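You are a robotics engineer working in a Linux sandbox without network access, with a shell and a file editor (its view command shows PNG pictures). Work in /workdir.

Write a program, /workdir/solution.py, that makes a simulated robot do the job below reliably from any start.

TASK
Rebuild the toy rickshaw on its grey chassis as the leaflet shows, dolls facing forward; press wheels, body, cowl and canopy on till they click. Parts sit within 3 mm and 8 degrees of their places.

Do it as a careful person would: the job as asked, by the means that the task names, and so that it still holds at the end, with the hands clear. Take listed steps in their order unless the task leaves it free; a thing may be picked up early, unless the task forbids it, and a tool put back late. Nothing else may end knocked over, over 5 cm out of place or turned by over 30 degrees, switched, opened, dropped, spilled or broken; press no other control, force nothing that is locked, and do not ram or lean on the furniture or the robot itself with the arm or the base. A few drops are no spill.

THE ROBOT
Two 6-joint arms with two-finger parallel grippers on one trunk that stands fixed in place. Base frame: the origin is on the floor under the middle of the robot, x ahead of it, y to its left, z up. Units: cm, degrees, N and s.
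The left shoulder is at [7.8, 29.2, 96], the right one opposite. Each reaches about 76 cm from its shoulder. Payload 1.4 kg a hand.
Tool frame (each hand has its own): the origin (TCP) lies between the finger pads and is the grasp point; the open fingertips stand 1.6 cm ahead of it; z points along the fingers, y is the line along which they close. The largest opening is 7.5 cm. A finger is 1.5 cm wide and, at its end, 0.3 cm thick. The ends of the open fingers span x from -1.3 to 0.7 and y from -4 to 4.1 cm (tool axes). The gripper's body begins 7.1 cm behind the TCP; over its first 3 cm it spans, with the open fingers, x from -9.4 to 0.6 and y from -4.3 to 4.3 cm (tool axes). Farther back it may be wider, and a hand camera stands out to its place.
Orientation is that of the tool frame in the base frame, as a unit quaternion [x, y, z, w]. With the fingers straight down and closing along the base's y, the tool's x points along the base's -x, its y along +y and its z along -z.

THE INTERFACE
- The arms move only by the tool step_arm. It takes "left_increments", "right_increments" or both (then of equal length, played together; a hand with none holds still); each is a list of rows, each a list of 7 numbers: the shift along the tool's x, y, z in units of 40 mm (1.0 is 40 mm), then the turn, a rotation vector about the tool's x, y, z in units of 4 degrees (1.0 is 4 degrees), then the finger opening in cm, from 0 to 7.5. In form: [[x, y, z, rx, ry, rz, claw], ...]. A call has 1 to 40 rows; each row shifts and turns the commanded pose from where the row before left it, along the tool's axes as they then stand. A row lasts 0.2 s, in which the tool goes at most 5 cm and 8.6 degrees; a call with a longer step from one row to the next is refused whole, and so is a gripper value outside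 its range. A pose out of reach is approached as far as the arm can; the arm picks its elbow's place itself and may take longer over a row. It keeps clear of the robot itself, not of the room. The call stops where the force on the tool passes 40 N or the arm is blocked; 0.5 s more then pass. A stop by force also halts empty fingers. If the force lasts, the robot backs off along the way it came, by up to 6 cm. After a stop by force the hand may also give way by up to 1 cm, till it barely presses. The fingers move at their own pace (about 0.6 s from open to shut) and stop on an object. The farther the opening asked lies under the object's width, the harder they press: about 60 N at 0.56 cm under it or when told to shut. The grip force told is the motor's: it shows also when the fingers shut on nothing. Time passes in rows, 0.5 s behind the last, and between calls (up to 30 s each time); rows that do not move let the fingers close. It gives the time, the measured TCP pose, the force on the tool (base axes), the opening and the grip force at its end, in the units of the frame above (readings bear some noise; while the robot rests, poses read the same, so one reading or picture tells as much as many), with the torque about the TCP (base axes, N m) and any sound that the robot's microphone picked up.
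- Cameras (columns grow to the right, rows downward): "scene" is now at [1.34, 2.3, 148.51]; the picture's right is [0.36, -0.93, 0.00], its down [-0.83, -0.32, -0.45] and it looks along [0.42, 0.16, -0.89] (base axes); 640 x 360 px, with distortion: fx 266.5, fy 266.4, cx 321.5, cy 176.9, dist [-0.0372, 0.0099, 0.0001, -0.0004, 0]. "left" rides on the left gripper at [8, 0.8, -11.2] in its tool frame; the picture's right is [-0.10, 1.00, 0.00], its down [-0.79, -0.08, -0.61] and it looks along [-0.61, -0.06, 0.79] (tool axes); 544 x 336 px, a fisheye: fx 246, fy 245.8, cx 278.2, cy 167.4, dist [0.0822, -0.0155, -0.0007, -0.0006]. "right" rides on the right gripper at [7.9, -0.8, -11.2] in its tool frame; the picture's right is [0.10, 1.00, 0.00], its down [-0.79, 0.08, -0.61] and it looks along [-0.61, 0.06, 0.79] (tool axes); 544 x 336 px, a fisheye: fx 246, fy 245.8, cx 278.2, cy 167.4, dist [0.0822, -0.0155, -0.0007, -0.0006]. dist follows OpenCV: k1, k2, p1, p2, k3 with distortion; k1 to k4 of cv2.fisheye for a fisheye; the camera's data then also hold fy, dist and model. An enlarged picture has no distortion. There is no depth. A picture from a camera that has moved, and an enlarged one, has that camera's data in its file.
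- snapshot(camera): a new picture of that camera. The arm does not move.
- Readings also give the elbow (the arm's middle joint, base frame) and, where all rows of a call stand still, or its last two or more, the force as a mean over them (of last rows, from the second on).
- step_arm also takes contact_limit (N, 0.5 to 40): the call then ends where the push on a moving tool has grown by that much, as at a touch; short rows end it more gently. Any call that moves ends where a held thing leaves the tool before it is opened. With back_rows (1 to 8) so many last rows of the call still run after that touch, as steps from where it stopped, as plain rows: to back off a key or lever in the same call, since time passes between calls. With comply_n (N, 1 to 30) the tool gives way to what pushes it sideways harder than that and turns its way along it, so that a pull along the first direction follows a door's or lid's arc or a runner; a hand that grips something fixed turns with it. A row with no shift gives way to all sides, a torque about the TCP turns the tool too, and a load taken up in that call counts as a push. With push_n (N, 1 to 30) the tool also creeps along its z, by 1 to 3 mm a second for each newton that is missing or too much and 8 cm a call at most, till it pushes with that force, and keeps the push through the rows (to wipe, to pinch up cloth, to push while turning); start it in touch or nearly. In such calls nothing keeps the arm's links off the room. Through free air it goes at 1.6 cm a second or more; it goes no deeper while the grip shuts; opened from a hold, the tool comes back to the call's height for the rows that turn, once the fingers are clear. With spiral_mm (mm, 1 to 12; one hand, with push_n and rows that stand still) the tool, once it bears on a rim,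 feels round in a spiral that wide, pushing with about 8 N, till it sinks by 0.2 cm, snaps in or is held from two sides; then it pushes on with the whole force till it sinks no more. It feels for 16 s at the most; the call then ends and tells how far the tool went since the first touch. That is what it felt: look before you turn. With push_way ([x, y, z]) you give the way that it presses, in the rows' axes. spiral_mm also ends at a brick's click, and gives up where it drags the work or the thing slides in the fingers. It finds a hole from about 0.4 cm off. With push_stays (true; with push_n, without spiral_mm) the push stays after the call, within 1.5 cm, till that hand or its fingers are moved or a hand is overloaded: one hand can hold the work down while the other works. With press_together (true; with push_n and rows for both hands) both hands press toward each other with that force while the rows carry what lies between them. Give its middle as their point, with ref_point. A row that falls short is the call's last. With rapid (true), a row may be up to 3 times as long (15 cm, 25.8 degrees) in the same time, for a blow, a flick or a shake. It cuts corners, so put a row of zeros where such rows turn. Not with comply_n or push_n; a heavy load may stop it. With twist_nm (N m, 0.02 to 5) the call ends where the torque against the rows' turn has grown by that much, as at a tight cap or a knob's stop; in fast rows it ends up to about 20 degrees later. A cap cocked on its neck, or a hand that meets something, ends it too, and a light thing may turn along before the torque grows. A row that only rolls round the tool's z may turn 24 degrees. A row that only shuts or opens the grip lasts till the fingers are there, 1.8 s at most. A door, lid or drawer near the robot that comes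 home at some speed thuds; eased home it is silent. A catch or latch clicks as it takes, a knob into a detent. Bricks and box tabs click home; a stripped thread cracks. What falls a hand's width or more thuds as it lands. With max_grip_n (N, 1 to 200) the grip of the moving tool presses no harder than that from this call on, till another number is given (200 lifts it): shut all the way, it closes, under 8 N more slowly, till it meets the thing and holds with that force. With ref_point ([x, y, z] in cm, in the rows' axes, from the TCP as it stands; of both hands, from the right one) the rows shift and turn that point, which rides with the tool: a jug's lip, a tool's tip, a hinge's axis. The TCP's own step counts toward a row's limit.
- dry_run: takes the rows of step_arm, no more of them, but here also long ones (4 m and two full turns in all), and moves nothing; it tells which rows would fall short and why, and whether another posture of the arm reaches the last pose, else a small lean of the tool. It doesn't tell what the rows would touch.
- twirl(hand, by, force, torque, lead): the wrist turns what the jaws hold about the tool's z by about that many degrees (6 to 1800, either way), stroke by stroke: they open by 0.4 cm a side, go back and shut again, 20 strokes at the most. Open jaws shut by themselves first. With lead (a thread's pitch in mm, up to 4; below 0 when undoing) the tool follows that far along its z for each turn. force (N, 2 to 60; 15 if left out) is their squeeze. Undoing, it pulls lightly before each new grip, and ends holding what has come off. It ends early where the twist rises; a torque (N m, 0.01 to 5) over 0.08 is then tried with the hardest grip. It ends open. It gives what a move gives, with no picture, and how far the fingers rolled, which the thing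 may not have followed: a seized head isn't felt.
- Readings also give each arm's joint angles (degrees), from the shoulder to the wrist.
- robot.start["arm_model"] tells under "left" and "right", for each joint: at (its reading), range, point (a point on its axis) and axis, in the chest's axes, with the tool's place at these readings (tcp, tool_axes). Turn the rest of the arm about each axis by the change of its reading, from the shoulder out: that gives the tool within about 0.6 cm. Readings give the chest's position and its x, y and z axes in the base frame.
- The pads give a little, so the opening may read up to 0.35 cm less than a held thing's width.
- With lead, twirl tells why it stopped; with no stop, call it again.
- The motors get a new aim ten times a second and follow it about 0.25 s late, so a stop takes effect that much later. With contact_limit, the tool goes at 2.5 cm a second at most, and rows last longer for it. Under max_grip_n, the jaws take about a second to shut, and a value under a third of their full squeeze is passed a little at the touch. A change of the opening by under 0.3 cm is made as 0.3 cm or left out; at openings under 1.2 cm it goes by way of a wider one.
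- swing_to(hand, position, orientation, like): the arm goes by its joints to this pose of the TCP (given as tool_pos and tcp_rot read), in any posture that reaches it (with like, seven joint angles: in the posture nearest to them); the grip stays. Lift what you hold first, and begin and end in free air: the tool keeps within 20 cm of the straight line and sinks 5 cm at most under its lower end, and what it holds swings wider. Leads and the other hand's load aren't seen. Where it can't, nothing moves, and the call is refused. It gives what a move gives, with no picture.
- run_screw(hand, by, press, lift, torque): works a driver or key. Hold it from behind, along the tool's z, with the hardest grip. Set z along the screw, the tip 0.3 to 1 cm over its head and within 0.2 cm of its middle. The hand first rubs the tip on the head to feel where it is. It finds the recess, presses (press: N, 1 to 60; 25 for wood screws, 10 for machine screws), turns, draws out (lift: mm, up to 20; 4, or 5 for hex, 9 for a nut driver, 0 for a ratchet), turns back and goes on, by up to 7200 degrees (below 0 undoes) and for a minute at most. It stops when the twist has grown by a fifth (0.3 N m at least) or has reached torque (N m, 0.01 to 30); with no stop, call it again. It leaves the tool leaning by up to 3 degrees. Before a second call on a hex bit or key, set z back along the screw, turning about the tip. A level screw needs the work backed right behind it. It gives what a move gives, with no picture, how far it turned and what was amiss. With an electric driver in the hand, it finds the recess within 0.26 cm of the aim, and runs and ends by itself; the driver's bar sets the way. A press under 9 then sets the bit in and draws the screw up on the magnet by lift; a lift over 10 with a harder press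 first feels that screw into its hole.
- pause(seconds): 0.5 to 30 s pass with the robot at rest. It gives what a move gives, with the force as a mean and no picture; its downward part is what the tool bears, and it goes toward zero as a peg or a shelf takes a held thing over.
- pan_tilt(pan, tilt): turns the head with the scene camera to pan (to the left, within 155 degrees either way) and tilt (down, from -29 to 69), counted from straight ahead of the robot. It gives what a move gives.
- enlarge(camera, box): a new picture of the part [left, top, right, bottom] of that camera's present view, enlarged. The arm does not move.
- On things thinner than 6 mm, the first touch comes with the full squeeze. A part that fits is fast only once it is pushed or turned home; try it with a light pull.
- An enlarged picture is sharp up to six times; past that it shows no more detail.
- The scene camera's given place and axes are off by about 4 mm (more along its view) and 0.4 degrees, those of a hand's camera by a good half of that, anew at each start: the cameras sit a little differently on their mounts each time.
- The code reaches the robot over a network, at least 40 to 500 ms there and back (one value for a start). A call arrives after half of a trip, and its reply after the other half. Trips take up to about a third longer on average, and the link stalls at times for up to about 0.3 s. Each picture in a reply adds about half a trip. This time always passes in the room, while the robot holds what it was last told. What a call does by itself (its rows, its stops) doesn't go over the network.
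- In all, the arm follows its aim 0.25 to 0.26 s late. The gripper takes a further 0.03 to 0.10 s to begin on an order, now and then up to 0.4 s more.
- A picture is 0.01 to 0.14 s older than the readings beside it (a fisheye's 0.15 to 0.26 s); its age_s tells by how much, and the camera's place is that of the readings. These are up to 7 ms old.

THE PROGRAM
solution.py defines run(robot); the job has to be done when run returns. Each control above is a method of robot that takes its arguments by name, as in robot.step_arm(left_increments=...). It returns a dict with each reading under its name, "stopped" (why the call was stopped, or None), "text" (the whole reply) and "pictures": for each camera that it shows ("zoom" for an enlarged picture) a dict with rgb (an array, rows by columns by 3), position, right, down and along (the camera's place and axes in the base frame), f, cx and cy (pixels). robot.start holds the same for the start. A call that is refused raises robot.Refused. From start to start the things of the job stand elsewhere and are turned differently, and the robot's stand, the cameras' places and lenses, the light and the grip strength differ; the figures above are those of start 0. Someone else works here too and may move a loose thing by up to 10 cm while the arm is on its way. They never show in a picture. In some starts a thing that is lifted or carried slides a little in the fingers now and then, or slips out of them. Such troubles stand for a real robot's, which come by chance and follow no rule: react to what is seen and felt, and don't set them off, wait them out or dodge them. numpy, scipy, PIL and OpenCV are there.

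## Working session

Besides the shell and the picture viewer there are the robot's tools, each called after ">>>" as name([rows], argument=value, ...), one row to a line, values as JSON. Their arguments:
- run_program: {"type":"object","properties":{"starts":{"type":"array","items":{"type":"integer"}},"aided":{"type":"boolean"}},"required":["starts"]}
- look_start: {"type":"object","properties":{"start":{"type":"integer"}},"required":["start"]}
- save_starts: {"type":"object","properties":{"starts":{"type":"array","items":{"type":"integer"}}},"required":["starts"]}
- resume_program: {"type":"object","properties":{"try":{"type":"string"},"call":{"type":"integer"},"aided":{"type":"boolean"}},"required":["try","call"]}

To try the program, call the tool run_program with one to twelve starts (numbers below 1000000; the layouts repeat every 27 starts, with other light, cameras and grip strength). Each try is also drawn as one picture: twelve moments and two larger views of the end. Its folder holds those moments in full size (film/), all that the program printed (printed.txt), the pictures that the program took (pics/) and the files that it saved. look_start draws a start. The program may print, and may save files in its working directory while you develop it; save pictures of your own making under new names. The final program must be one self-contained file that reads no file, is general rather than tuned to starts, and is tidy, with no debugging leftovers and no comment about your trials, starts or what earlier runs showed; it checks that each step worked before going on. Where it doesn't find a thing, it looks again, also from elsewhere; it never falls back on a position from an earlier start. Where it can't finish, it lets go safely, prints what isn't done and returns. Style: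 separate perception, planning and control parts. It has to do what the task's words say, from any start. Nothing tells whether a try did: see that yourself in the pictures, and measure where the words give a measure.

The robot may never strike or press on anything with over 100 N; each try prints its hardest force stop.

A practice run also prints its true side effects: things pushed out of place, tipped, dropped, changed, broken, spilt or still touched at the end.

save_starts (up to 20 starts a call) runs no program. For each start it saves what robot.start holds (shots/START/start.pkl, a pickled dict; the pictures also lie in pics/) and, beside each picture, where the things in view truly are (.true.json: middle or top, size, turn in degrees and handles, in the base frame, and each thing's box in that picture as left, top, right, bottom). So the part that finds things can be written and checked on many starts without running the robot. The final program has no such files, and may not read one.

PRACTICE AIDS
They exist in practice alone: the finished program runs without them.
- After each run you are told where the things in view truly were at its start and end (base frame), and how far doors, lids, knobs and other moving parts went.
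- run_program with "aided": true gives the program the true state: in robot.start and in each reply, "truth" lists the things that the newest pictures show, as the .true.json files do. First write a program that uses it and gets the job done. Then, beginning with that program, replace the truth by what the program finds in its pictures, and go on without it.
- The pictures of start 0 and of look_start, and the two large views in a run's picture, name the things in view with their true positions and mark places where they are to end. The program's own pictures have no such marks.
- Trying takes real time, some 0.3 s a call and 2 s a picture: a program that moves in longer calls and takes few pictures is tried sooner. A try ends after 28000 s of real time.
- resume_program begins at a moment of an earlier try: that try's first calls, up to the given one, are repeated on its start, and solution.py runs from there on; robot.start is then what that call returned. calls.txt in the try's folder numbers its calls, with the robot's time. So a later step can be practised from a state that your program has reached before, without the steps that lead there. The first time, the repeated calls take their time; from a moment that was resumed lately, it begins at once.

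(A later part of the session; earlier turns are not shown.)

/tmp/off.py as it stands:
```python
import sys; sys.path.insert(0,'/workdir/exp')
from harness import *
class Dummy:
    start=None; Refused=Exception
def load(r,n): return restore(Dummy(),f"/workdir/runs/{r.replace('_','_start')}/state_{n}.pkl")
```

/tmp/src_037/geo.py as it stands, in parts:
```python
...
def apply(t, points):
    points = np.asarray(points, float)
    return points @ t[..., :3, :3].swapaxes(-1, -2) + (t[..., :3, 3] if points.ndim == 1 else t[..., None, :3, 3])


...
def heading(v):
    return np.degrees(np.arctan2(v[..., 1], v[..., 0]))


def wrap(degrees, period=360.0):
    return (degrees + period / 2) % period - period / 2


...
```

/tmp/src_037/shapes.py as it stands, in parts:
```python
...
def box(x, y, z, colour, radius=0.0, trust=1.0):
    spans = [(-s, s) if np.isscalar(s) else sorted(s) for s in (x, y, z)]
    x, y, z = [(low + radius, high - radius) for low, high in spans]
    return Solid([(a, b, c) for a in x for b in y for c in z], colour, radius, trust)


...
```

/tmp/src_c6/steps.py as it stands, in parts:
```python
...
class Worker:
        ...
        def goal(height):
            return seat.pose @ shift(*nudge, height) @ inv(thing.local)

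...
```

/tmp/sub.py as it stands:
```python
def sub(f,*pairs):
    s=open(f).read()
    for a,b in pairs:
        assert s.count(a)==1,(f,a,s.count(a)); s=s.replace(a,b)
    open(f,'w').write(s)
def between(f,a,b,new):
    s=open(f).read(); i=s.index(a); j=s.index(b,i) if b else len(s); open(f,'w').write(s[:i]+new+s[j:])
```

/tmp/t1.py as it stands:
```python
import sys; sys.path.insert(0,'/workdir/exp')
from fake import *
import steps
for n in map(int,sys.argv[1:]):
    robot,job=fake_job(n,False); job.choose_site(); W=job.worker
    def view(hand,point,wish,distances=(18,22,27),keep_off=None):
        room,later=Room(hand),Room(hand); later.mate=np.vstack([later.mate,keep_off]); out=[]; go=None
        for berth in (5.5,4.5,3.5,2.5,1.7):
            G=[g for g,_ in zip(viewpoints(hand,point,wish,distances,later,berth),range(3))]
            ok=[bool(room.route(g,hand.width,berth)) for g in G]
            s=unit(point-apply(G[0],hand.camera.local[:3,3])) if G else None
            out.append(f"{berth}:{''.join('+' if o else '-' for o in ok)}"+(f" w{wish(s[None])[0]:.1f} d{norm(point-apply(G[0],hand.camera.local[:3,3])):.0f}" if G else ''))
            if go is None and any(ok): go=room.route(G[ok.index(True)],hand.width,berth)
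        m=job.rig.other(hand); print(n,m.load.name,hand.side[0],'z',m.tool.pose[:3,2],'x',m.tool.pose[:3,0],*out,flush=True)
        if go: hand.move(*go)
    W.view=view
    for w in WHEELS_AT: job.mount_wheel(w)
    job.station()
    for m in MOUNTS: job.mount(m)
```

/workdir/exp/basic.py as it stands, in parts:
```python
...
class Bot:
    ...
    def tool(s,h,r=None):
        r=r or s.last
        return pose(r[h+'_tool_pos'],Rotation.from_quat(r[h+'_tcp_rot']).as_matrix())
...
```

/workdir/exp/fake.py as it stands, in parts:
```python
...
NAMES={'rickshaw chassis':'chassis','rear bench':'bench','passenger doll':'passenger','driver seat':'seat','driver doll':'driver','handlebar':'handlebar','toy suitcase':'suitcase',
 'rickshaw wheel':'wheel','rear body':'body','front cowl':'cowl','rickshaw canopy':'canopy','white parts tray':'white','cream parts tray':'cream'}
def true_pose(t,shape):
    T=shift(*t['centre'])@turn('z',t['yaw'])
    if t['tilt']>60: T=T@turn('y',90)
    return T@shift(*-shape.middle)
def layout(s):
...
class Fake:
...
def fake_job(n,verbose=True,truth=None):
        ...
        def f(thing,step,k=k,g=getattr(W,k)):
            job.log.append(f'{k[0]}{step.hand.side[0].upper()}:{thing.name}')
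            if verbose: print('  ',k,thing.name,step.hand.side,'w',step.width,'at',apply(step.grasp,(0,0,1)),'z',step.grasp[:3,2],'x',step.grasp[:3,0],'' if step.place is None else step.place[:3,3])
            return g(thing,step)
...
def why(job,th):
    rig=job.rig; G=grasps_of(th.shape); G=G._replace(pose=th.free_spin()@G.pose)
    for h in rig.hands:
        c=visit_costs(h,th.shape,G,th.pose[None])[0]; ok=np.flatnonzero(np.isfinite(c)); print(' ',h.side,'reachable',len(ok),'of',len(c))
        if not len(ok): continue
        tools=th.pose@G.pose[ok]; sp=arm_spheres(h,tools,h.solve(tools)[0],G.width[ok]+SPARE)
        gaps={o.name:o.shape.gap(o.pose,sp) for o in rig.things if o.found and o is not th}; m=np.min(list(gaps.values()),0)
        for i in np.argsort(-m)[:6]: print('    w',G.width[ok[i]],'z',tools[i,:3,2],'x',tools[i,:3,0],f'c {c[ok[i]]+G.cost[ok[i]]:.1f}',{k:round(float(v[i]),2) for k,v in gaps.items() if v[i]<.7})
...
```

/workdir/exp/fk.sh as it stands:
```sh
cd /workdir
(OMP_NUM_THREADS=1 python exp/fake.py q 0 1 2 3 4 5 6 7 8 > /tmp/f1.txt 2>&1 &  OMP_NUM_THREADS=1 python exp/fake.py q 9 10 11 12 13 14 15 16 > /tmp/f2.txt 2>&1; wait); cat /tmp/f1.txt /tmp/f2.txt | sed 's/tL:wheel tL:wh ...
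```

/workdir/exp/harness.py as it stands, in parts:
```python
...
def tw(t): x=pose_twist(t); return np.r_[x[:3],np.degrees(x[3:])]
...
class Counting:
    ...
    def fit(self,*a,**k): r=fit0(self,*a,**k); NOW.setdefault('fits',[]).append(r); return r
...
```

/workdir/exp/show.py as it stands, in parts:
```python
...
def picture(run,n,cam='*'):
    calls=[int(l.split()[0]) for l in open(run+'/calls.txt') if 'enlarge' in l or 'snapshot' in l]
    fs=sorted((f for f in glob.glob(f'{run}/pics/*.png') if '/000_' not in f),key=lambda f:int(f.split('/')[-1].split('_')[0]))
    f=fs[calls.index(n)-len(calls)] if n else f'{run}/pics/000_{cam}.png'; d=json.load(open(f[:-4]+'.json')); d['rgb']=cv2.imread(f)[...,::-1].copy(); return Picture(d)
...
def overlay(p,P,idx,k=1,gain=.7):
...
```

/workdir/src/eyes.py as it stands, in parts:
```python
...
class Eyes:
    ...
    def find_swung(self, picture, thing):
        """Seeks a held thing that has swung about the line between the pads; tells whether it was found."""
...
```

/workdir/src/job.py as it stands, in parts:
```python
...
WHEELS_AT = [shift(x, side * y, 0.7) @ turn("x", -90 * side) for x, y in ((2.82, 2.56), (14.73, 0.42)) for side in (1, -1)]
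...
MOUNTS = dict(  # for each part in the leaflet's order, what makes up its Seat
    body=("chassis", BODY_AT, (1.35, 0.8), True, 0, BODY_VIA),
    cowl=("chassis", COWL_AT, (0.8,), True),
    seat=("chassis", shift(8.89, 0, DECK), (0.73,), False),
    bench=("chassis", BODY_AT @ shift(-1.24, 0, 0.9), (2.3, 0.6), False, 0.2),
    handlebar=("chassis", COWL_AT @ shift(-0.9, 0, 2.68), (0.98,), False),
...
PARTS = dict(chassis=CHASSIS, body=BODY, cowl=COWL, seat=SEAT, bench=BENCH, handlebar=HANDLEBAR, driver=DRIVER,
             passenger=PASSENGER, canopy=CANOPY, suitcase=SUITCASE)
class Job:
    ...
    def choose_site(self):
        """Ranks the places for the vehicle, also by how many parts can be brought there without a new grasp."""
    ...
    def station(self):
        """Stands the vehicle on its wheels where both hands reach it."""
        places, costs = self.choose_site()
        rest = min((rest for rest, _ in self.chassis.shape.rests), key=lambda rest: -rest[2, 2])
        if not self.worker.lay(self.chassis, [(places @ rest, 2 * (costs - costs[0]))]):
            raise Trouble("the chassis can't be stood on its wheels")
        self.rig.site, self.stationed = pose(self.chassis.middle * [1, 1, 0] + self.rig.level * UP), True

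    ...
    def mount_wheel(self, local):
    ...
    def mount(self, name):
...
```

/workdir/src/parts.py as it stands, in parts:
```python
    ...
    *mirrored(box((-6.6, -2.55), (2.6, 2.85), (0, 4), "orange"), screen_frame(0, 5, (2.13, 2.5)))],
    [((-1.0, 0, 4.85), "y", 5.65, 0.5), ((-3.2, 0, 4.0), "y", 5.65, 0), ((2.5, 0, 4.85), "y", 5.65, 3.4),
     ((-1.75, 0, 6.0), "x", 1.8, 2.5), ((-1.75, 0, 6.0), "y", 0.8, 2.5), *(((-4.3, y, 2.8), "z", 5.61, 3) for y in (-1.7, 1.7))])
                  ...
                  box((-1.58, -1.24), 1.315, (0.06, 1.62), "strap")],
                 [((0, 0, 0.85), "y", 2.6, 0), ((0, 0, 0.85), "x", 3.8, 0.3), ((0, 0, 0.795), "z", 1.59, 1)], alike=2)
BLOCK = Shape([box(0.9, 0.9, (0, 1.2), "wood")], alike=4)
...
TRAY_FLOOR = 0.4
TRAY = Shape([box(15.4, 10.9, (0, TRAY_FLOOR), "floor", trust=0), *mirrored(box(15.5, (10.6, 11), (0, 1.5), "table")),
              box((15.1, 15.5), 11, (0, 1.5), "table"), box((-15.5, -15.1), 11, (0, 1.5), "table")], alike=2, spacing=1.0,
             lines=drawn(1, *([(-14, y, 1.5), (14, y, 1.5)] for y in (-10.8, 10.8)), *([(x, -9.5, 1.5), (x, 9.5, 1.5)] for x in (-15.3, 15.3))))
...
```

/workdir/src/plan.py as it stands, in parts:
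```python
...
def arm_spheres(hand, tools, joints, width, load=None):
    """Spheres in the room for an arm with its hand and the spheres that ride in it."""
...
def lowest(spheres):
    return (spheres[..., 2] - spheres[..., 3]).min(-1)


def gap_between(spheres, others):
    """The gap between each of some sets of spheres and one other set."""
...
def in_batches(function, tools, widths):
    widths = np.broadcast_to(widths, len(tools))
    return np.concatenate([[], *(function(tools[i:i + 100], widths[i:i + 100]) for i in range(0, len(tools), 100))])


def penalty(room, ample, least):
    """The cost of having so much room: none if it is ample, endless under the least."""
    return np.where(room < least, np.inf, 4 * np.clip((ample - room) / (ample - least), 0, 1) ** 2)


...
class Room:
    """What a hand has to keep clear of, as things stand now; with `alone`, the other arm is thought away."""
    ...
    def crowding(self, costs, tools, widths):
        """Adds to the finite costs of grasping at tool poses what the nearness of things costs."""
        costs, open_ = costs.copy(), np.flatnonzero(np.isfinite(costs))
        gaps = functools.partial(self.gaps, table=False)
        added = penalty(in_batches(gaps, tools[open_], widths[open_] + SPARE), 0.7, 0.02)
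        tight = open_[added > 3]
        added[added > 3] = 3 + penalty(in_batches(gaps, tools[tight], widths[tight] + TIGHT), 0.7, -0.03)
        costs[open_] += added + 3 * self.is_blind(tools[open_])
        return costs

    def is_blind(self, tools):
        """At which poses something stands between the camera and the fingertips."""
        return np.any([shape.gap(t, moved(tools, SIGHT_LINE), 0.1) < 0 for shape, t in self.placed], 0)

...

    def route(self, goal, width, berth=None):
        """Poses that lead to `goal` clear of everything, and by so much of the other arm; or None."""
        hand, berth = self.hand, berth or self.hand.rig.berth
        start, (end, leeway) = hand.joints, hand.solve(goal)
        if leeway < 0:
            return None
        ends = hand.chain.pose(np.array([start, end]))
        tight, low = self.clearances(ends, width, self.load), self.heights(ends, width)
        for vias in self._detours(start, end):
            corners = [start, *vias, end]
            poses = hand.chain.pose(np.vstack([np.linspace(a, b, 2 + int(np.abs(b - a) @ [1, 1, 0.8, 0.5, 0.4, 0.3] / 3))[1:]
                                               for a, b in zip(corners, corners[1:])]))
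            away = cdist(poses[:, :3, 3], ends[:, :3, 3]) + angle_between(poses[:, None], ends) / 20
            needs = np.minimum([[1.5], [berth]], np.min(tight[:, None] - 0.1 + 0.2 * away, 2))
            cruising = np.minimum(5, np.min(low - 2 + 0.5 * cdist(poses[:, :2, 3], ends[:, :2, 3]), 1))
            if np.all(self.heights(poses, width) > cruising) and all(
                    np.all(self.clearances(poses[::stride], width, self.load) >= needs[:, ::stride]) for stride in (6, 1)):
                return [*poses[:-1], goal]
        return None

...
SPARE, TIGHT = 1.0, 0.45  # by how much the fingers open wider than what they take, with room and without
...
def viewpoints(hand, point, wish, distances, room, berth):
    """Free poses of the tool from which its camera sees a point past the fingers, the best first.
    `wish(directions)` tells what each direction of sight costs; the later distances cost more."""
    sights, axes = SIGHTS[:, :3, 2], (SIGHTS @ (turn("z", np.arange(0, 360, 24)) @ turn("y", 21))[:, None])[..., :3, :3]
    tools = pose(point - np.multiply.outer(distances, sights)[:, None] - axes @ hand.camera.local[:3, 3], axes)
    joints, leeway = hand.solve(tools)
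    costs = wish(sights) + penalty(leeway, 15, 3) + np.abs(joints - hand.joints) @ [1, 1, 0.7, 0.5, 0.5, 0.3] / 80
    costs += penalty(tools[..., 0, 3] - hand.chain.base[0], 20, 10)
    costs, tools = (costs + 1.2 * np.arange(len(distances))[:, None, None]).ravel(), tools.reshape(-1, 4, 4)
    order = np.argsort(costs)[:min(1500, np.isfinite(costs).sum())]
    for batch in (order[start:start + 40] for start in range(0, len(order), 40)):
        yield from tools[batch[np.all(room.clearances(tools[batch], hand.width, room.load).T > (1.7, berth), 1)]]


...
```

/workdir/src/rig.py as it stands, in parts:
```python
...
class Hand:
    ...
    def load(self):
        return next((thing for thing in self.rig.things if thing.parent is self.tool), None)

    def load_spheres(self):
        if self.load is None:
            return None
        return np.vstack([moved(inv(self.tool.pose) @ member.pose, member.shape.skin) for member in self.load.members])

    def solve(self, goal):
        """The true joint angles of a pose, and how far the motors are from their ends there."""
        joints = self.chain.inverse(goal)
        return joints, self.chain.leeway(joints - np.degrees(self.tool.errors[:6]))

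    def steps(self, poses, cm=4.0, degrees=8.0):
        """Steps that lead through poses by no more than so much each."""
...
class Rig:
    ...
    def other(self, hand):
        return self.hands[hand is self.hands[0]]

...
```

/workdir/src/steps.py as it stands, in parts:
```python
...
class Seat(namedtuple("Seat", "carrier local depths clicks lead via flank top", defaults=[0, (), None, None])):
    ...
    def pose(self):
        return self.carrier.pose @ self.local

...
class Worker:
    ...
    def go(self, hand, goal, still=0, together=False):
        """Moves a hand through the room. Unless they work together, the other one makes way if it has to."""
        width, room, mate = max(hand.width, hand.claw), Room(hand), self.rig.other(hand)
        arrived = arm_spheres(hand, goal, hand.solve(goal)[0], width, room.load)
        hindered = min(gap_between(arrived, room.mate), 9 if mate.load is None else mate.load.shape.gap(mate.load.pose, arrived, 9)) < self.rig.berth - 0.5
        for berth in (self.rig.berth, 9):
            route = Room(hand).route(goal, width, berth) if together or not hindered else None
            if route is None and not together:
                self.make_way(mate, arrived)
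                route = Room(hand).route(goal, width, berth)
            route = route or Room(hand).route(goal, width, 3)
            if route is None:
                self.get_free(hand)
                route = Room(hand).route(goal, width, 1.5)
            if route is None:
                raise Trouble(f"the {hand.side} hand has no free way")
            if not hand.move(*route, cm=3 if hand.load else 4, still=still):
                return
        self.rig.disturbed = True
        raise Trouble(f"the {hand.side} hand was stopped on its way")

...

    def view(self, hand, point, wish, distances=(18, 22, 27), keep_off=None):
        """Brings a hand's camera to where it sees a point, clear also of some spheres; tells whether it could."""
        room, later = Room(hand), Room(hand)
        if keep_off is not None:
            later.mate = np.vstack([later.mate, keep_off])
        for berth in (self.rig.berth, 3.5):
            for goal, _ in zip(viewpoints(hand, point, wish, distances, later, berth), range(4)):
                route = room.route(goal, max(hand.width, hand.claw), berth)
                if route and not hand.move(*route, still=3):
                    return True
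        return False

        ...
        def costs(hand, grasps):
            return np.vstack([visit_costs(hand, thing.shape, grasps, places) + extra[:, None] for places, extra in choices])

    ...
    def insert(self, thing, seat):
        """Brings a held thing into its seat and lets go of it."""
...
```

```bash
cd /workdir; sed -i 's/distances=(18,22,27)/distances=(18,23,29,36,44)/' /tmp/t1.py; sed -i 's/min(1500, np.isfinite/min(4000, np.isfinite/' src/plan.py; (OMP_NUM_THREADS=1 python /tmp/t1.py 4 > /tmp/f1.txt 2>&1 & OMP_NUM_THREADS=1 python /tmp/t1.py 14 > /tmp/f2.txt 2>&1; wait); cat /tmp/f1.txt /tmp/f2.txt | sed -E 's/ +/ /g' | cut -c1-200; cat src/kin.py | sed -n 8,75p
```

```text
4 body r z [ 0.03 0.15 -0.99] x [0.17 0.97 0.16] 5.5:+++ w3.7 d36 4.5:+++ w3.7 d36 3.5:+++ w3.7 d36 2.5:+++ w3.7 d36 1.7:+++ w3.7 d36
4 cowl l z [ 0.05 0.3 -0.95] x [-0.17 -0.94 -0.31] 5.5:+++ w4.5 d36 4.5:+++ w4.5 d36 3.5:+++ w4.3 d29 2.5:+++ w4.3 d29 1.7:+++ w4.3 d29
4 seat l z [ 0.03 0.15 -0.99] x [-0.17 -0.97 -0.16] 5.5:+++ w7.5 d36 4.5:+++ w7.5 d36 3.5:+++ w8.4 d29 2.5:+++ w7.7 d29 1.7:+++ w7.7 d29
4 bench r z [ 0.03 0.15 -0.99] x [0.17 0.97 0.16] 5.5:+++ w6.1 d36 4.5:+++ w6.1 d36 3.5:+++ w6.1 d36 2.5:+++ w5.8 d29 1.7:+++ w5.8 d29
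4 handlebar l z [-0. 0. -1.] x [-0.17 -0.98 -0. ] 5.5:+++ w5.4 d36 4.5:+++ w5.4 d36 3.5:+++ w5.4 d36 2.5:+++ w7.0 d29 1.7:+++ w4.1 d29
4 driver r z [-0.03 -0.15 -0.99] x [ 0.17 0.97 -0.16] 5.5:+++ w7.7 d36 4.5:+++ w7.7 d29 3.5:+++ w7.7 d29 2.5:+++ w7.7 d29 1.7:+++ w8.0 d23
4 passenger r z [ 0.03 0.15 -0.99] x [0.17 0.97 0.16] 5.5:+++ w8.1 d36 4.5:+++ w7.6 d36 3.5:+++ w7.6 d36 2.5:+++ w7.6 d36 1.7:+++ w6.9 d29
4 canopy l z [ 0.03 0.15 -0.99] x [-0.17 -0.97 -0.16] 5.5:+++ w6.1 d36 4.5:+++ w6.8 d29 3.5:+++ w4.9 d29 2.5:+++ w4.9 d29 1.7:+++ w4.9 d29
4 suitcase l z [ 0.03 0.15 -0.99] x [-0.17 -0.97 -0.16] 5.5:+++ w4.9 d29 4.5:+++ w4.9 d23 3.5:+++ w4.9 d23 2.5:+++ w4.4 d23 1.7:+++ w4.4 d23
14 body r z [-0. 0. -1.] x [-0.5 0.87 0. ] 5.5:+++ w4.2 d36 4.5:+++ w4.2 d36 3.5:+++ w4.2 d36 2.5:+++ w4.2 d29 1.7:+-+ w3.4 d29
14 cowl l z [-0.08 0.14 -0.99] x [ 0.49 -0.86 -0.16] 5.5:+++ w4.0 d36 4.5:+++ w3.8 d29 3.5:+++ w3.8 d29 2.5:+++ w3.8 d29 1.7:+++ w3.8 d29
14 seat l z [-0.08 0.14 -0.99] x [ 0.49 -0.86 -0.16] 5.5:+++ w6.1 d36 4.5:+++ w6.3 d29 3.5:+++ w8.0 d29 2.5:+++ w6.1 d29 1.7:+++ w6.1 d29
14 bench r z [-0. 0. -1.] x [-0.5 0.87 0. ] 5.5:+++ w6.5 d36 4.5:+++ w6.5 d36 3.5:+++ w6.5 d36 2.5:+++ w5.4 d29 1.7:+++ w5.0 d29
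14 handlebar l z [-0.4 0.7 -0.59] x [-0.29 0.51 0.81] 5.5:+++ w1.5 d29 4.5:+++ w2.3 d23 3.5:+++ w2.3 d23 2.5:+++ w2.2 d23 1.7:+++ w2.2 d23
14 driver l z [ 0.08 -0.14 -0.99] x [-0.49 0.86 -0.16] 5.5:+++ w5.4 d44 4.5:+++ w5.4 d44 3.5:+++ w5.4 d44 2.5:+++ w6.8 d23 1.7:+++ w6.8 d23
14 passenger r z [-0. 0. -1.] x [-0.5 0.87 0. ] 5.5:+++ w6.7 d36 4.5:+++ w6.7 d36 3.5:+-+ w6.7 d36 2.5:+++ w6.7 d29 1.7:+++ w6.7 d29
14 canopy r z [ 0.08 -0.14 -0.99] x [-0.49 0.86 -0.16] 5.5:+++ w2.5 d36 4.5:+++ w2.5 d36 3.5:+-+ w2.5 d29 2.5:+++ w2.5 d29 1.7:+++ w2.5 d29
14 suitcase l z [ 0.14 0.08 -0.99] x [-0.86 -0.49 -0.16] 5.5:+++ w2.4 d29 4.5:+++ w2.4 d29 3.5:+++ w2.4 d29 2.5:+++ w2.4 d29 1.7:+++ w2.4 d29
class Chain:
    """The kinematics of one arm, as its motors read it. Joint angles are in degrees; stacks are welcome."""

    def __init__(self, start, side):
        model = start["arm_model"][side]
        chest = pose(start["chest position"], orthonormal(np.array(start["chest axes"]).T))
        self.home = np.array(model["at"])[JOINTS]
        self.limits = np.array(model["range"])[JOINTS]
        self.limits[2, 1] = min(self.limits[2, 1], MOST_BEND)
        self.points = apply(chest, np.array(model["point"])[JOINTS])
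        self.axes = unit(np.array(model["axis"])[JOINTS] @ chest[:3, :3].T)
        self.tool = chest @ pose(model["tcp"], orthonormal(np.array(model["tool_axes"]).T))
        self.base = self.points[0]
        wrist = self.points[5] + self.axes[5] * (self.axes[5] @ (self.points[4] - self.points[5]))
        self.wrist_in_tool = apply(inv(self.tool), wrist)
        self.outward = unit((wrist - self.base) * [1, 1, 0])
        self.sideways = np.cross(UP, self.outward)
        plane = [(p - self.base) @ self.outward + 1j * p[2] for p in (*self.points[1:4], wrist)]
        self.shoulder, self.links = plane[0], np.diff(plane)
        self.signs = np.sign([self.axes[0][2], *(-self.axes[1:4] @ self.sideways)])

    def forward(self, q):
        """The tool's pose, and a point on each joint's axis and its direction."""
        turns = rot(self.axes * np.radians(q - self.home)[..., None])
        steps = pose(self.points - np.einsum("...kij,kj->...ki", turns, self.points), turns)
        for joint in range(1, 6):
            steps[..., joint, :, :] = steps[..., joint - 1, :, :] @ steps[..., joint, :, :]
        points, axes = (np.einsum("...kij,kj->...ki", steps[..., :3, :3], v) for v in (self.points, self.axes))
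        return steps[..., 5, :, :] @ self.tool, points + steps[..., :3, 3], axes

    def pose(self, q):
        return self.forward(q)[0]

    def inverse(self, target):
        """The elbow-up joint angles of a pose, whatever the joints' ranges; out of reach, the arm is straight."""
        wrist = apply(target, self.wrist_in_tool) - self.base * [1, 1, 0]
        swing = np.radians(heading(wrist) - heading(self.outward))
        axes = rot(-swing[..., None] * UP) @ target[..., :3, :3]
        last = np.exp(1j * np.arctan2(axes[..., 2, 2], axes[..., 2] @ self.outward))
        upper, fore, hand = np.abs(self.links)
        span = norm(wrist[..., :2]) + 1j * wrist[..., 2] - last * hand - self.shoulder
        length = np.clip(abs(span), abs(upper - fore) + 0.01, upper + fore - 0.01)
        span *= length / abs(span)
        elbow = span / length * upper * np.exp(1j * np.arccos((upper ** 2 + length ** 2 - fore ** 2) / (2 * upper * length)))
        pitches = np.angle(np.stack([elbow, span - elbow, last], -1) / self.links)
        turns = [swing, *np.moveaxis(np.diff(pitches, prepend=0), -1, 0)]
        turns = [angle * sign for angle, sign in zip(turns, self.signs)]
        axes = rot(self.sideways * pitches[..., 2:]) @ axes
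        for joint, column in ((4, 2), (5, 0)):
            first, now = self.tool[:3, column], axes[..., column]
            turns.append(np.arctan2(now @ np.cross(self.axes[joint], first), now @ first))
            axes = rot(-self.axes[joint] * turns[-1][..., None]) @ axes
        middle = self.limits.mean(1)
        return middle + wrap(self.home + np.degrees(np.stack(turns, -1)) - middle)

    def leeway(self, q):
        """How many degrees the nearest joint is from its end. A nearly straight elbow counts as an end, and so does
        a wrist that is nearly locked."""
        bend = np.degrees(np.angle(self.links[0] / self.links[1])) - self.signs[2] * (q[..., 2] - self.home[2])
        ends = np.minimum(q - self.limits[:, 0], self.limits[:, 1] - q) - [0, 0, 0, 0, 12, 0]
        return np.minimum(ends.min(-1), (bend * abs(bend) - 16 ** 2) / 75)

    def weight_torques(self, q):
        """Roughly what the arm's own weight puts on each joint, in N m."""
        t, points, axes = self.forward(q)
        places = [points[1], points[1:3].mean(0), points[2:4].mean(0), points[4], points[5], apply(t, (-4, 0, -10))]
        levers = np.triu(np.tile([0, 14, 10, 4.5, 4, 7.5], (6, 1)))[..., None] * (places - points[:, None])
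        return np.sum(np.cross(UP, levers.sum(1)) * axes, 1) / 100
```

```bash
cd /workdir; sed -i 's/distances=(18, 22, 27), keep_off/distances=(18, 23, 29, 36, 44), keep_off/' src/steps.py; bash exp/fk.sh | grep -v "is built" | sed -E 's/mem [0-9]+ //; s/t.:wheel t.:wheel p.:ch t.:ch t.:wheel t.:wheel p.:ch/4W/'
```

```text
0 [34. 14.] 0 cpu 37 sim 458 calls 259 pics 121 tR:ch 4W tL:body tL:cowl tL:seat tL:bench tR:hb hL:hb tR:drv pR:drv tR:drv tL:pas tR:can tR:su 
1 [39.  4.] -80 cpu 27 sim 333 calls 189 pics 76 tR:ch 4W tL:body tR:cowl tR:seat tL:bench tR:hb pR:hb tR:hb pR:hb tR:hb TROUBLE the right hand has no free way
2 [39. 21.] 80 cpu 36 sim 535 calls 281 pics 127 tL:ch pL:ch tR:ch 4W tL:ch pL:ch tL:body tL:cowl tL:seat tL:bench tR:hb hL:hb hR:hb tR:drv tL:pas tR:can tR:su 
3 [45.  7.] -120 cpu 30 sim 472 calls 271 pics 121 tR:ch 4W tL:ch pL:ch tL:body tR:cowl tR:seat tL:bench tR:hb tR:drv pR:drv tR:drv tL:pas tR:can tR:su 
4 [27.  5.] -100 cpu 32 sim 493 calls 266 pics 121 tL:ch pL:ch tR:ch 4W tL:body tR:cowl tR:seat tL:bench tR:hb tR:drv pR:drv tL:drv tL:pas tR:can tR:su 
5 [43. 13.] -180 cpu 45 sim 538 calls 308 pics 129 tR:ch 4W tL:ch pL:ch tL:body tL:cowl tR:seat tL:bench tR:hb pR:hb tR:hb tR:drv tR:drv tR:drv pR:drv tL:drv tL:pas pL:pas tL:pas tR:can tL:su 
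6 [34.  8.] 160 cpu 37 sim 468 calls 247 pics 121 tR:ch 4W tL:body tR:cowl tR:seat tL:bench tR:hb hL:hb tR:drv tL:pas tR:can tR:su tR:su tR:su tR:su 
7 [38.  8.] -60 cpu 29 sim 457 calls 252 pics 118 tR:ch 4W tL:body tR:cowl tR:seat tL:bench tR:hb tR:drv pR:drv tR:drv tL:pas tR:can tR:su 
8 [35.  9.] 60 cpu 29 sim 446 calls 248 pics 118 tL:ch pL:ch tR:ch 4W tL:body tL:cowl tL:seat tL:bench tR:hb tR:drv tL:pas tR:can tR:su 
9 [37.  6.] 180 cpu 27 sim 442 calls 250 pics 118 tL:ch pL:ch tR:ch 4W tL:body tR:cowl tR:seat tL:bench tR:hb tR:drv tL:pas tR:can tR:su 
10 [37.  5.] -40 cpu 28 sim 452 calls 253 pics 118 tL:ch pL:ch tR:ch 4W tL:body tR:cowl tR:seat tL:bench tR:hb tR:drv tL:pas tR:can tR:su 
11 [34.  7.] 160 cpu 30 sim 476 calls 268 pics 121 tL:ch pL:ch tR:ch 4W tL:body tR:cowl tR:seat tL:bench tR:hb tR:drv pR:drv tR:drv tL:pas tR:can tR:su 
12 [38.  8.] 180 cpu 28 sim 422 calls 236 pics 111 tL:ch pL:ch tR:ch 4W tL:body tR:cowl tR:seat tL:bench tR:hb tR:drv tL:pas tR:can TROUBLE no grasp of the su will do
13 [37.  6.] -40 cpu 24 sim 419 calls 236 pics 115 tR:ch 4W tL:body tR:cowl tR:seat tL:bench tR:hb tR:drv tL:pas tR:can tR:su 
14 [37.  3.] -60 cpu 37 sim 463 calls 266 pics 121 tR:ch 4W tL:body tR:cowl tR:seat tL:bench tR:can pR:can tR:hb pR:hb tR:hb tR:drv tL:pas tL:can tR:su 
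15 [37.  3.] -100 cpu 36 sim 498 calls 284 pics 124 tL:ch pL:ch tR:ch 4W tL:ch pL:ch tL:body tR:cowl tR:seat tL:bench tR:hb tR:drv pR:drv tL:drv tL:pas tR:can tR:su 
16 [33.  6.] -180 cpu 34 sim 454 calls 259 pics 121 tR:ch 4W tL:body tR:cowl tR:seat tL:bench tR:hb hL:hb tR:drv pR:drv tL:drv tL:pas tR:can tR:su 
```

```bash
cd /workdir; cat > /tmp/t2.py <<'EOF'
import sys; sys.path.insert(0,'/workdir/exp')
from fake import *
def near(hand,tool,width,load=None,ignore=()):
    sp=arm_spheres(hand,tool,hand.solve(tool)[0],width,load); R=Room(hand)
    g={o.name:o.shape.gap(o.pose,sp) for o in hand.rig.things if o.found and o not in ignore and o.holder is not hand}
    g['mate']=gap_between(sp,R.mate); g['table']=lowest(sp)-R.level; g['plate']=BASE_PLATE.gap(np.eye(4),sp)
    return {k:round(float(v),2) for k,v in g.items() if v<1.9},round(float(hand.solve(tool)[1]),1)
for n in map(int,sys.argv[1:]):
    robot,job=fake_job(n,False); job.choose_site(); W=job.worker
    tk=W.take
    def take(th,st):
        tk(th,st)
        if not th.holder: print(n,'retake',th.name,st.hand.side,th.middle,near(st.hand,th.pose@st.grasp,st.width+TIGHT,ignore=[th]))
    W.take=take
    g0=W.go
    def go(hand,goal,*a,**k):
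        try: g0(hand,goal,*a,**k)
        except Trouble:
            w=max(hand.width,hand.claw); print(n,'noway',hand.side,hand.load and hand.load.name,hand.tool.pose[:3,3],hand.joints,near(hand,hand.tool.pose,w,hand.load_spheres()),'->',goal[:3,3],hand.solve(goal)[0],near(hand,goal,w,hand.load_spheres()),'mate',job.rig.other(hand).tool.pose[:3,3]); raise
    W.go=go
    try:
        for w in WHEELS_AT: job.mount_wheel(w)
        job.station()
        for m in MOUNTS: job.mount(m)
    except Trouble as e:
        print(n,e)
        if 'no grasp' in str(e): th=job.parts[m]; print(th.middle,heading(th.pose[:3,0])); why(job,th)
EOF
(OMP_NUM_THREADS=1 python /tmp/t2.py 1 6 > /tmp/f1.txt 2>&1 & OMP_NUM_THREADS=1 python /tmp/t2.py 5 12 > /tmp/f2.txt 2>&1; wait); cat /tmp/f1.txt /tmp/f2.txt | sed -E 's/ +/ /g' | cut -c1-330
```

```text
1 noway right None [ 34.07 -10.69 78.83] [ 35.94 33.6 106.41 36.68 89.16 -14.06] ({}, 26.6) -> [33.28 -7.29 77.46] [ 53.69 39.6 105.89 43.71 134.52 95.14] ({'chassis': 1.69, 'table': 1.74, 'plate': 1.08}, 22.9) mate [26. 34.99 98. ]
1 the right hand has no free way
6 retake suitcase right [ 33.8 -30. 75.2] ({'white': -0.11, 'table': 0.69}, 8.2)
6 retake suitcase right [ 33.8 -30. 75.2] ({'white': -0.16, 'table': 0.89}, 10.8)
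6 retake suitcase right [ 33.8 -30. 75.2] ({'white': -0.1, 'table': 0.85}, 6.1)
5 retake driver right [ 45.7 -19.8 76.4] ({'suitcase': 1.0, 'white': -0.13, 'table': 0.65}, 40.3)
5 retake driver right [ 45.7 -19.8 76.4] ({'white': -0.14, 'table': 0.65}, 27.6)
12 no grasp of the suitcase will do
[ 39.5 -30. 75.2] -178.00000000005537
 left reachable 0 of 1440
 right reachable 98 of 1440
 w 3.8 z [ 0.02 -0.71 -0.71] x [-0.02 0.71 -0.71] c 10.0 {'white': -0.2}
 w 3.8 z [ 0.02 -0.59 -0.81] x [-0.03 0.81 -0.59] c 6.8 {'white': -0.2}
 w 3.8 z [ 0.02 -0.45 -0.89] x [-0.03 0.89 -0.45] c 5.9 {'white': -0.2}
 w 3.8 z [ 0.02 -0.71 -0.71] x [-0.02 0.71 -0.71] c 7.6 {'white': -0.2}
 w 3.8 z [ 0.02 -0.71 -0.71] x [-0.02 0.71 -0.71] c 6.9 {'white': -0.2}
 w 3.8 z [ 0.01 -0.31 -0.95] x [ 0.03 -0.95 0.31] c 5.5 {'white': -0.21}
```

```bash
cd /workdir; cat > /tmp/t3.py <<'EOF'
import sys; sys.path.insert(0,'/workdir/exp')
from fake import *
for n in range(17):
    T=layout(n); tr=[t for t in T if t['name']=='white parts tray'][0]; M=inv(true_pose(tr,TRAY)); out=[]
    for t in T:
        k=NAMES.get(t['name'])
        if k in('suitcase','driver','handlebar','canopy'):
            sh=PARTS[k]; c=apply(M@true_pose(t,sh),sh.corners); g=np.array([15.1,10.6])-np.abs(c[:,:2]).max(0)
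            if g.min()<1.2 and c[:,2].min()>.2: out.append(f"{k} gap {g} yaw {wrap(t['yaw']-tr['yaw'],180):.0f} t{t['tilt']:.0f}")
    print(n,*out)
EOF
python /tmp/t3.py; ls shots/12/pics; python -c "
import cv2,json
t=[t for t in json.load(open('shots/12/pics/000_right.true.json'))['things'] if 'suitcase' in t['name'] or 'white' in t['name']]; print(t)"
```

```text
0 driver gap [2.34 0.01] yaw -12 t0 handlebar gap [8.09 0.87] yaw 1 t90
1 suitcase gap [7.25 0.77] yaw 82 t0
2
3 handlebar gap [ 7.16 -0.79] yaw -37 t0 suitcase gap [11.19  0.53] yaw 75 t0 canopy gap [-4.06 -1.94] yaw -13 t3
4
5 driver gap [ 6.55 -0.07] yaw -88 t0 handlebar gap [0.48 3.85] yaw 82 t90 suitcase gap [10.4  -0.17] yaw 51 t0
6 suitcase gap [ 1.8 -0.2] yaw -3 t0
7 driver gap [12.39 -0.01] yaw -13 t0 handlebar gap [-0.52  4.52] yaw 38 t0 canopy gap [6.07 1.01] yaw -29 t0
8 suitcase gap [0.05 0.12] yaw 64 t0
9 handlebar gap [0.74 0.83] yaw 20 t0 canopy gap [-7.45  0.37] yaw -16 t3
10 handlebar gap [12.08 -1.07] yaw -45 t0 canopy gap [-7.95 -0.7 ] yaw 10 t3
11
12 handlebar gap [10.1  -0.02] yaw 4 t0 suitcase gap [0.23 0.26] yaw -88 t0 canopy gap [-7.05  0.89] yaw -35 t3
13 canopy gap [ 3.11 -1.98] yaw -87 t3
14 handlebar gap [11.84 -0.05] yaw 20 t90
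15
16 suitcase gap [0.07 7.17] yaw -73 t0 handlebar gap [8.05 0.86] yaw 1 t90
000_left.json
000_left.png
000_left.true.json
000_right.json
000_right.png
000_right.true.json
000_scene.json
000_scene.png
000_scene.true.json
[{'name': 'toy suitcase', 'centre': [39.5, -30.0, 75.2], 'size': [3.8, 2.6, 1.6], 'yaw': -178.0, 'tilt': 0, 'foot_top_z': [74.4, 76.0], 'box': [148, 115, 174, 143]}, {'name': 'white parts tray', 'centre': [47.9, -16.5, 74.8], 'size': [31.0, 22.0, 1.6], 'yaw': -90.0, 'tilt': 0, 'foot_top_z': [74.0, 75.6], 'box': [147, 109, 352, 219]}]
```

```bash
cd /workdir; cat > /tmp/e3.py <<'EOF'
exec(open('/tmp/sub.py').read())
between('src/plan.py','        costs, open_ = costs.copy(), np.flatnonzero','    def is_blind','''        costs, open_ = costs.copy(), np.flatnonzero(np.isfinite(costs))
        gaps = functools.partial(self.gaps, table=False)
        tight = in_batches(gaps, tools[open_], widths[open_] + TIGHT)
        spare, roomy = tight.copy(), (tight > 0.02) & (tight < 1)
        spare[roomy] = np.minimum(tight[roomy], in_batches(gaps, tools[open_[roomy]], widths[open_[roomy]] + SPARE))
        costs[open_] += np.minimum(penalty(spare, 0.7, 0.02), 3 + penalty(tight, 0.7, -0.03)) + 3 * self.is_blind(tools[open_])
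        return costs

''')
sub('src/plan.py',
('''    def route(self, goal, width, berth=None):
        """Poses that lead to `goal` clear of everything, and by so much of the other arm; or None."""''',
'''    def route(self, goal, width, berth=None, margin=1.5):
        """Poses that lead to `goal` by a margin clear of everything, and by a berth of the other arm; or None."""'''),
('np.minimum([[1.5], [berth]]','np.minimum([[margin], [berth]]'))
sub('src/steps.py',('route(goal, width, 1.5)\n            if route is None:','route(goal, width, 1.5, 0.6)\n            if route is None:'))
sub('src/parts.py',
('''[((0, 0, 0.85), "y", 2.6, 0), ((0, 0, 0.85), "x", 3.8, 0.3), ((0, 0, 0.795), "z", 1.59, 1)], alike=2)''',
'''[*(((0, 0, z), axis, width, cost) for axis, width in (("y", 2.6), ("x", 3.8)) for z, cost in ((0.85, 0), (1.38, 4))),
                  ((0, 0, 0.795), "z", 1.59, 1)], alike=2)'''),
('''(10.6, 11), (0, 1.5), "table")),
              box((15.1, 15.5), 11, (0, 1.5), "table"), box((-15.5, -15.1), 11, (0, 1.5), "table")]''','''(10.6, 11), (0, 1.55), "table")),
              box((15.1, 15.5), 11, (0, 1.55), "table"), box((-15.5, -15.1), 11, (0, 1.55), "table")]'''))
EOF
python /tmp/e3.py; (OMP_NUM_THREADS=1 python exp/fake.py q 1 6 8 > /tmp/f1.txt 2>&1 & OMP_NUM_THREADS=1 python exp/fake.py q 5 12 16 > /tmp/f2.txt 2>&1; wait); cat /tmp/f1.txt /tmp/f2.txt | sed -E 's/.*tL:body//' | cut -c1-330
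cat > /tmp/t4.py <<'EOF'
exec(open('/tmp/off.py').read())
import glob,harness
run='/workdir/runs/037_start1'
print(sorted(int(f.split('_')[-1][:-4]) for f in glob.glob(run+'/state_*')))
EOF
python /tmp/t4.py; cat /tmp/dry.py; W=140 bash exp/lg.sh 037_1 650 668
```

```text
The rickshaw is built.
 tR:cowl tR:seat tL:bench tR:handlebar pR:handlebar tR:handlebar pR:handlebar tR:handlebar tR:driver tL:passenger pL:passenger tL:passenger tR:canopy tR:suitcase 
The rickshaw is built.
 tR:cowl tR:seat tL:bench tR:handlebar hL:handlebar tR:driver tL:passenger tR:canopy tR:suitcase pR:suitcase tL:suitcase 
The rickshaw is built.
 tL:cowl tL:seat tL:bench tR:handlebar tR:driver tL:passenger tR:canopy tR:suitcase 
The rickshaw is built.
 tL:cowl tR:seat tL:bench tR:handlebar pR:handlebar tR:handlebar tR:driver pR:driver tL:driver tL:passenger pL:passenger tL:passenger tR:canopy tL:suitcase 
The rickshaw is built.
 tR:cowl tR:seat tL:bench tR:handlebar tR:driver tL:passenger tR:canopy tR:suitcase 
The rickshaw is built.
 tR:cowl tR:seat tL:bench tR:handlebar hL:handlebar tR:driver pR:driver tL:driver tL:passenger tR:canopy tR:suitcase 
[0, 60, 109, 154, 225, 274, 285, 330, 369, 400, 436, 446, 500, 559, 625, 632, 664, 677]
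import sys; sys.path.insert(0,'/workdir')
import solution
class Rb:
    start={}; Refused=KeyError
    def __getattr__(s,k): 
        def f(**a): print('LIVE',k); raise SystemExit
        return f
solution.run(Rb())
 PAUSE 651
 see 652 r canopy ag 0.17 0.78 0.79 0.78 ext 35 sur 0.8 [0.06 0.51 0.02 0.1 -0.05 -0.4]
 grip 658 right 0 -> 5.61 52.8 [1.3 -0.8 -0.1]
 PAUSE 660
 PAUSE 661
 see 662 r canopy ag 0.78 0.78 0.81 ext 28 sur 1.8 [-0.11 -0.09 0.04 -0.47 0.18 1.7]
 hand_over 662 canopy left w 5.65 at [-4.15 0. 5.] z [-0.81 0. 0.59] x [0.59 0. 0.81] [53.26 9.28 90.36]
 see 664 r canopy MISSED ag 0.01 0.01 0.15 ext 26 sur 0.1 [0. -0. 0. -0. -0. -0.]
PRINT 664 Trying to mount the canopy: the left hand has no free way
CHECKPOINT mount_the_canopy call 664 clock 923.8 cpu 165
 COMPARE 664 map [-1.6 -1. 0.1] -1.7 driver [0. -0. 0.] y5 t1; suitcase [-0.4 -0.7 -0.1] y1 t0; tray [-0.8 0.3 -0.] y1 t0; tray [-0.5 -0.5 -
 hand_over 664 canopy left w 5.65 at [-1.96 0. 4.59] z [0.81 0. 0.59] x [0.59 0. -0.81] [46.49 -1.77 92.83]
 see 666 r canopy MISSED ag 0.28 0.21 0.25 ext 23 sur 2.1 [-0. -0. 0. 0. -0. 0.]
 see 668 l canopy MISSED ag 0.16 0.13 0.12 ext 73 sur 1.2 [-0. 0. 0. 0. 0. 0.]
 see 668 l tool_right MISSED ag 0.30 ext 17 sur 1.0 [0. 0. -0. -0. -0. -0.]
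```

```bash
cd /workdir; cat > /tmp/t4.py <<'EOF'
exec(open('/tmp/off.py').read())
import show,cv2,time
job=load('037_1',664); run='/workdir/runs/037_start1'; p=show.picture(run,664); th=job.parts['canopy']; h=th.holder
b=th.local.copy(); t0=time.time(); r=job.eyes.find_swung(p,th); print(r,tw(th.local@inv(b)),time.time()-t0,job.eyes.fit(p,h,th).agreement)
v=inv(h.camera.pose); P=[(th.shape,v@th.pose),(h.tool.shape,v@h.tool.pose)]
cv2.imwrite('/tmp/a.png',show.overlay(p,P,[0],2))
EOF
python /tmp/t4.py
```

```text
False [-0.  0.  0. -0. -0. -0.] 2.520937442779541 0.051617117392987424
```

View /tmp/a.png

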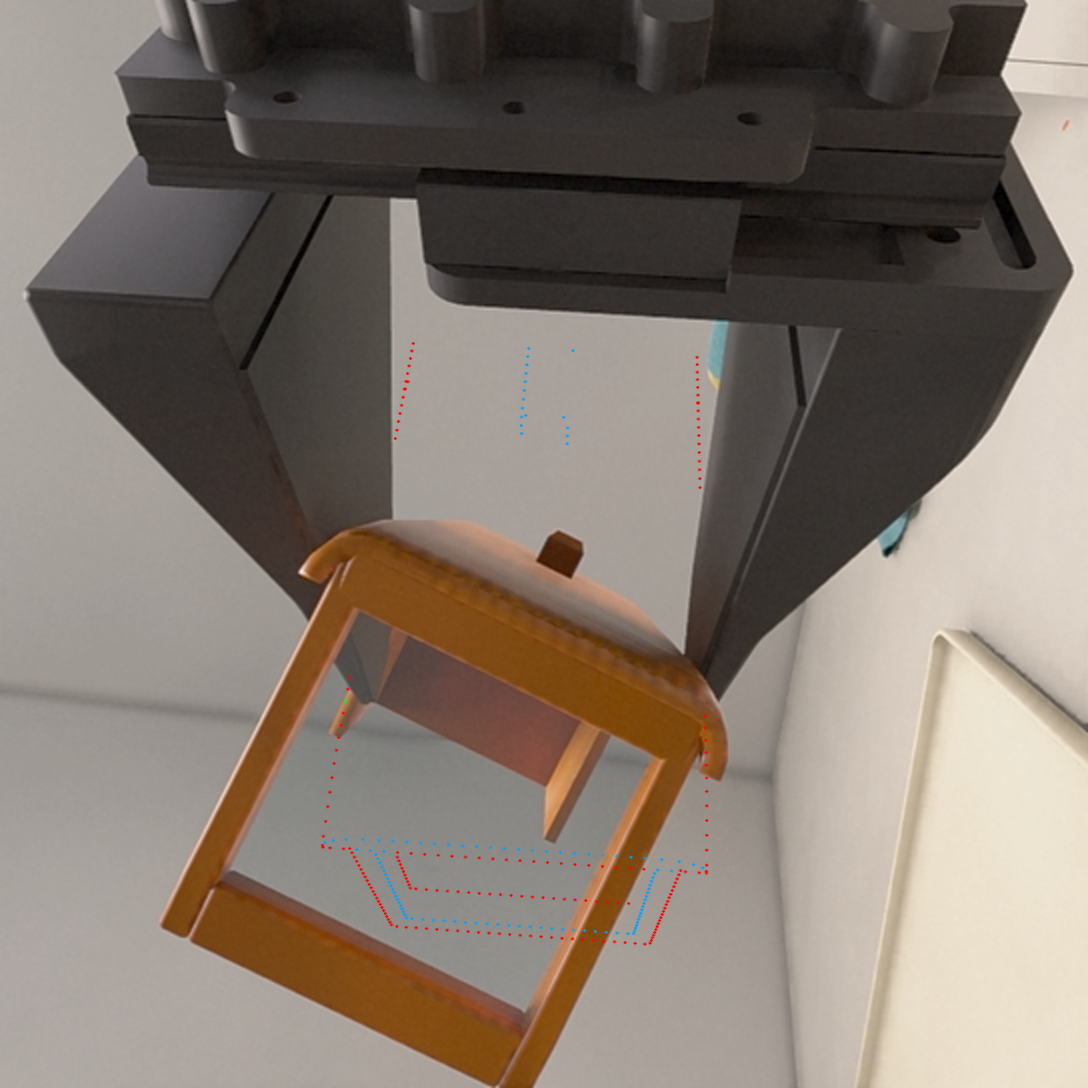

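```bash
cd /workdir; sed -i 's/\[((-1.0, 0, 4.85), "y", 5.65, 0.5)/[((-1.0, 0, 4.85), "y", 5.65, 1.5)/; s/((2.5, 0, 4.85), "y", 5.65, 3.4)/((2.5, 0, 4.85), "y", 5.65, 3.6)/' src/parts.py; grep -n "5.65" src/parts.py | cut -c1-200; cp /tmp/stub.py solution.py; cat solution.py
```

```text
102:    [((-1.0, 0, 4.85), "y", 5.65, 1.5), ((-3.2, 0, 4.0), "y", 5.65, 0), ((2.5, 0, 4.85), "y", 5.65, 3.6),
import sys; sys.path.insert(0,'/workdir/exp')
import harness
def run(robot):
    harness.main(robot, cap=1400)
```

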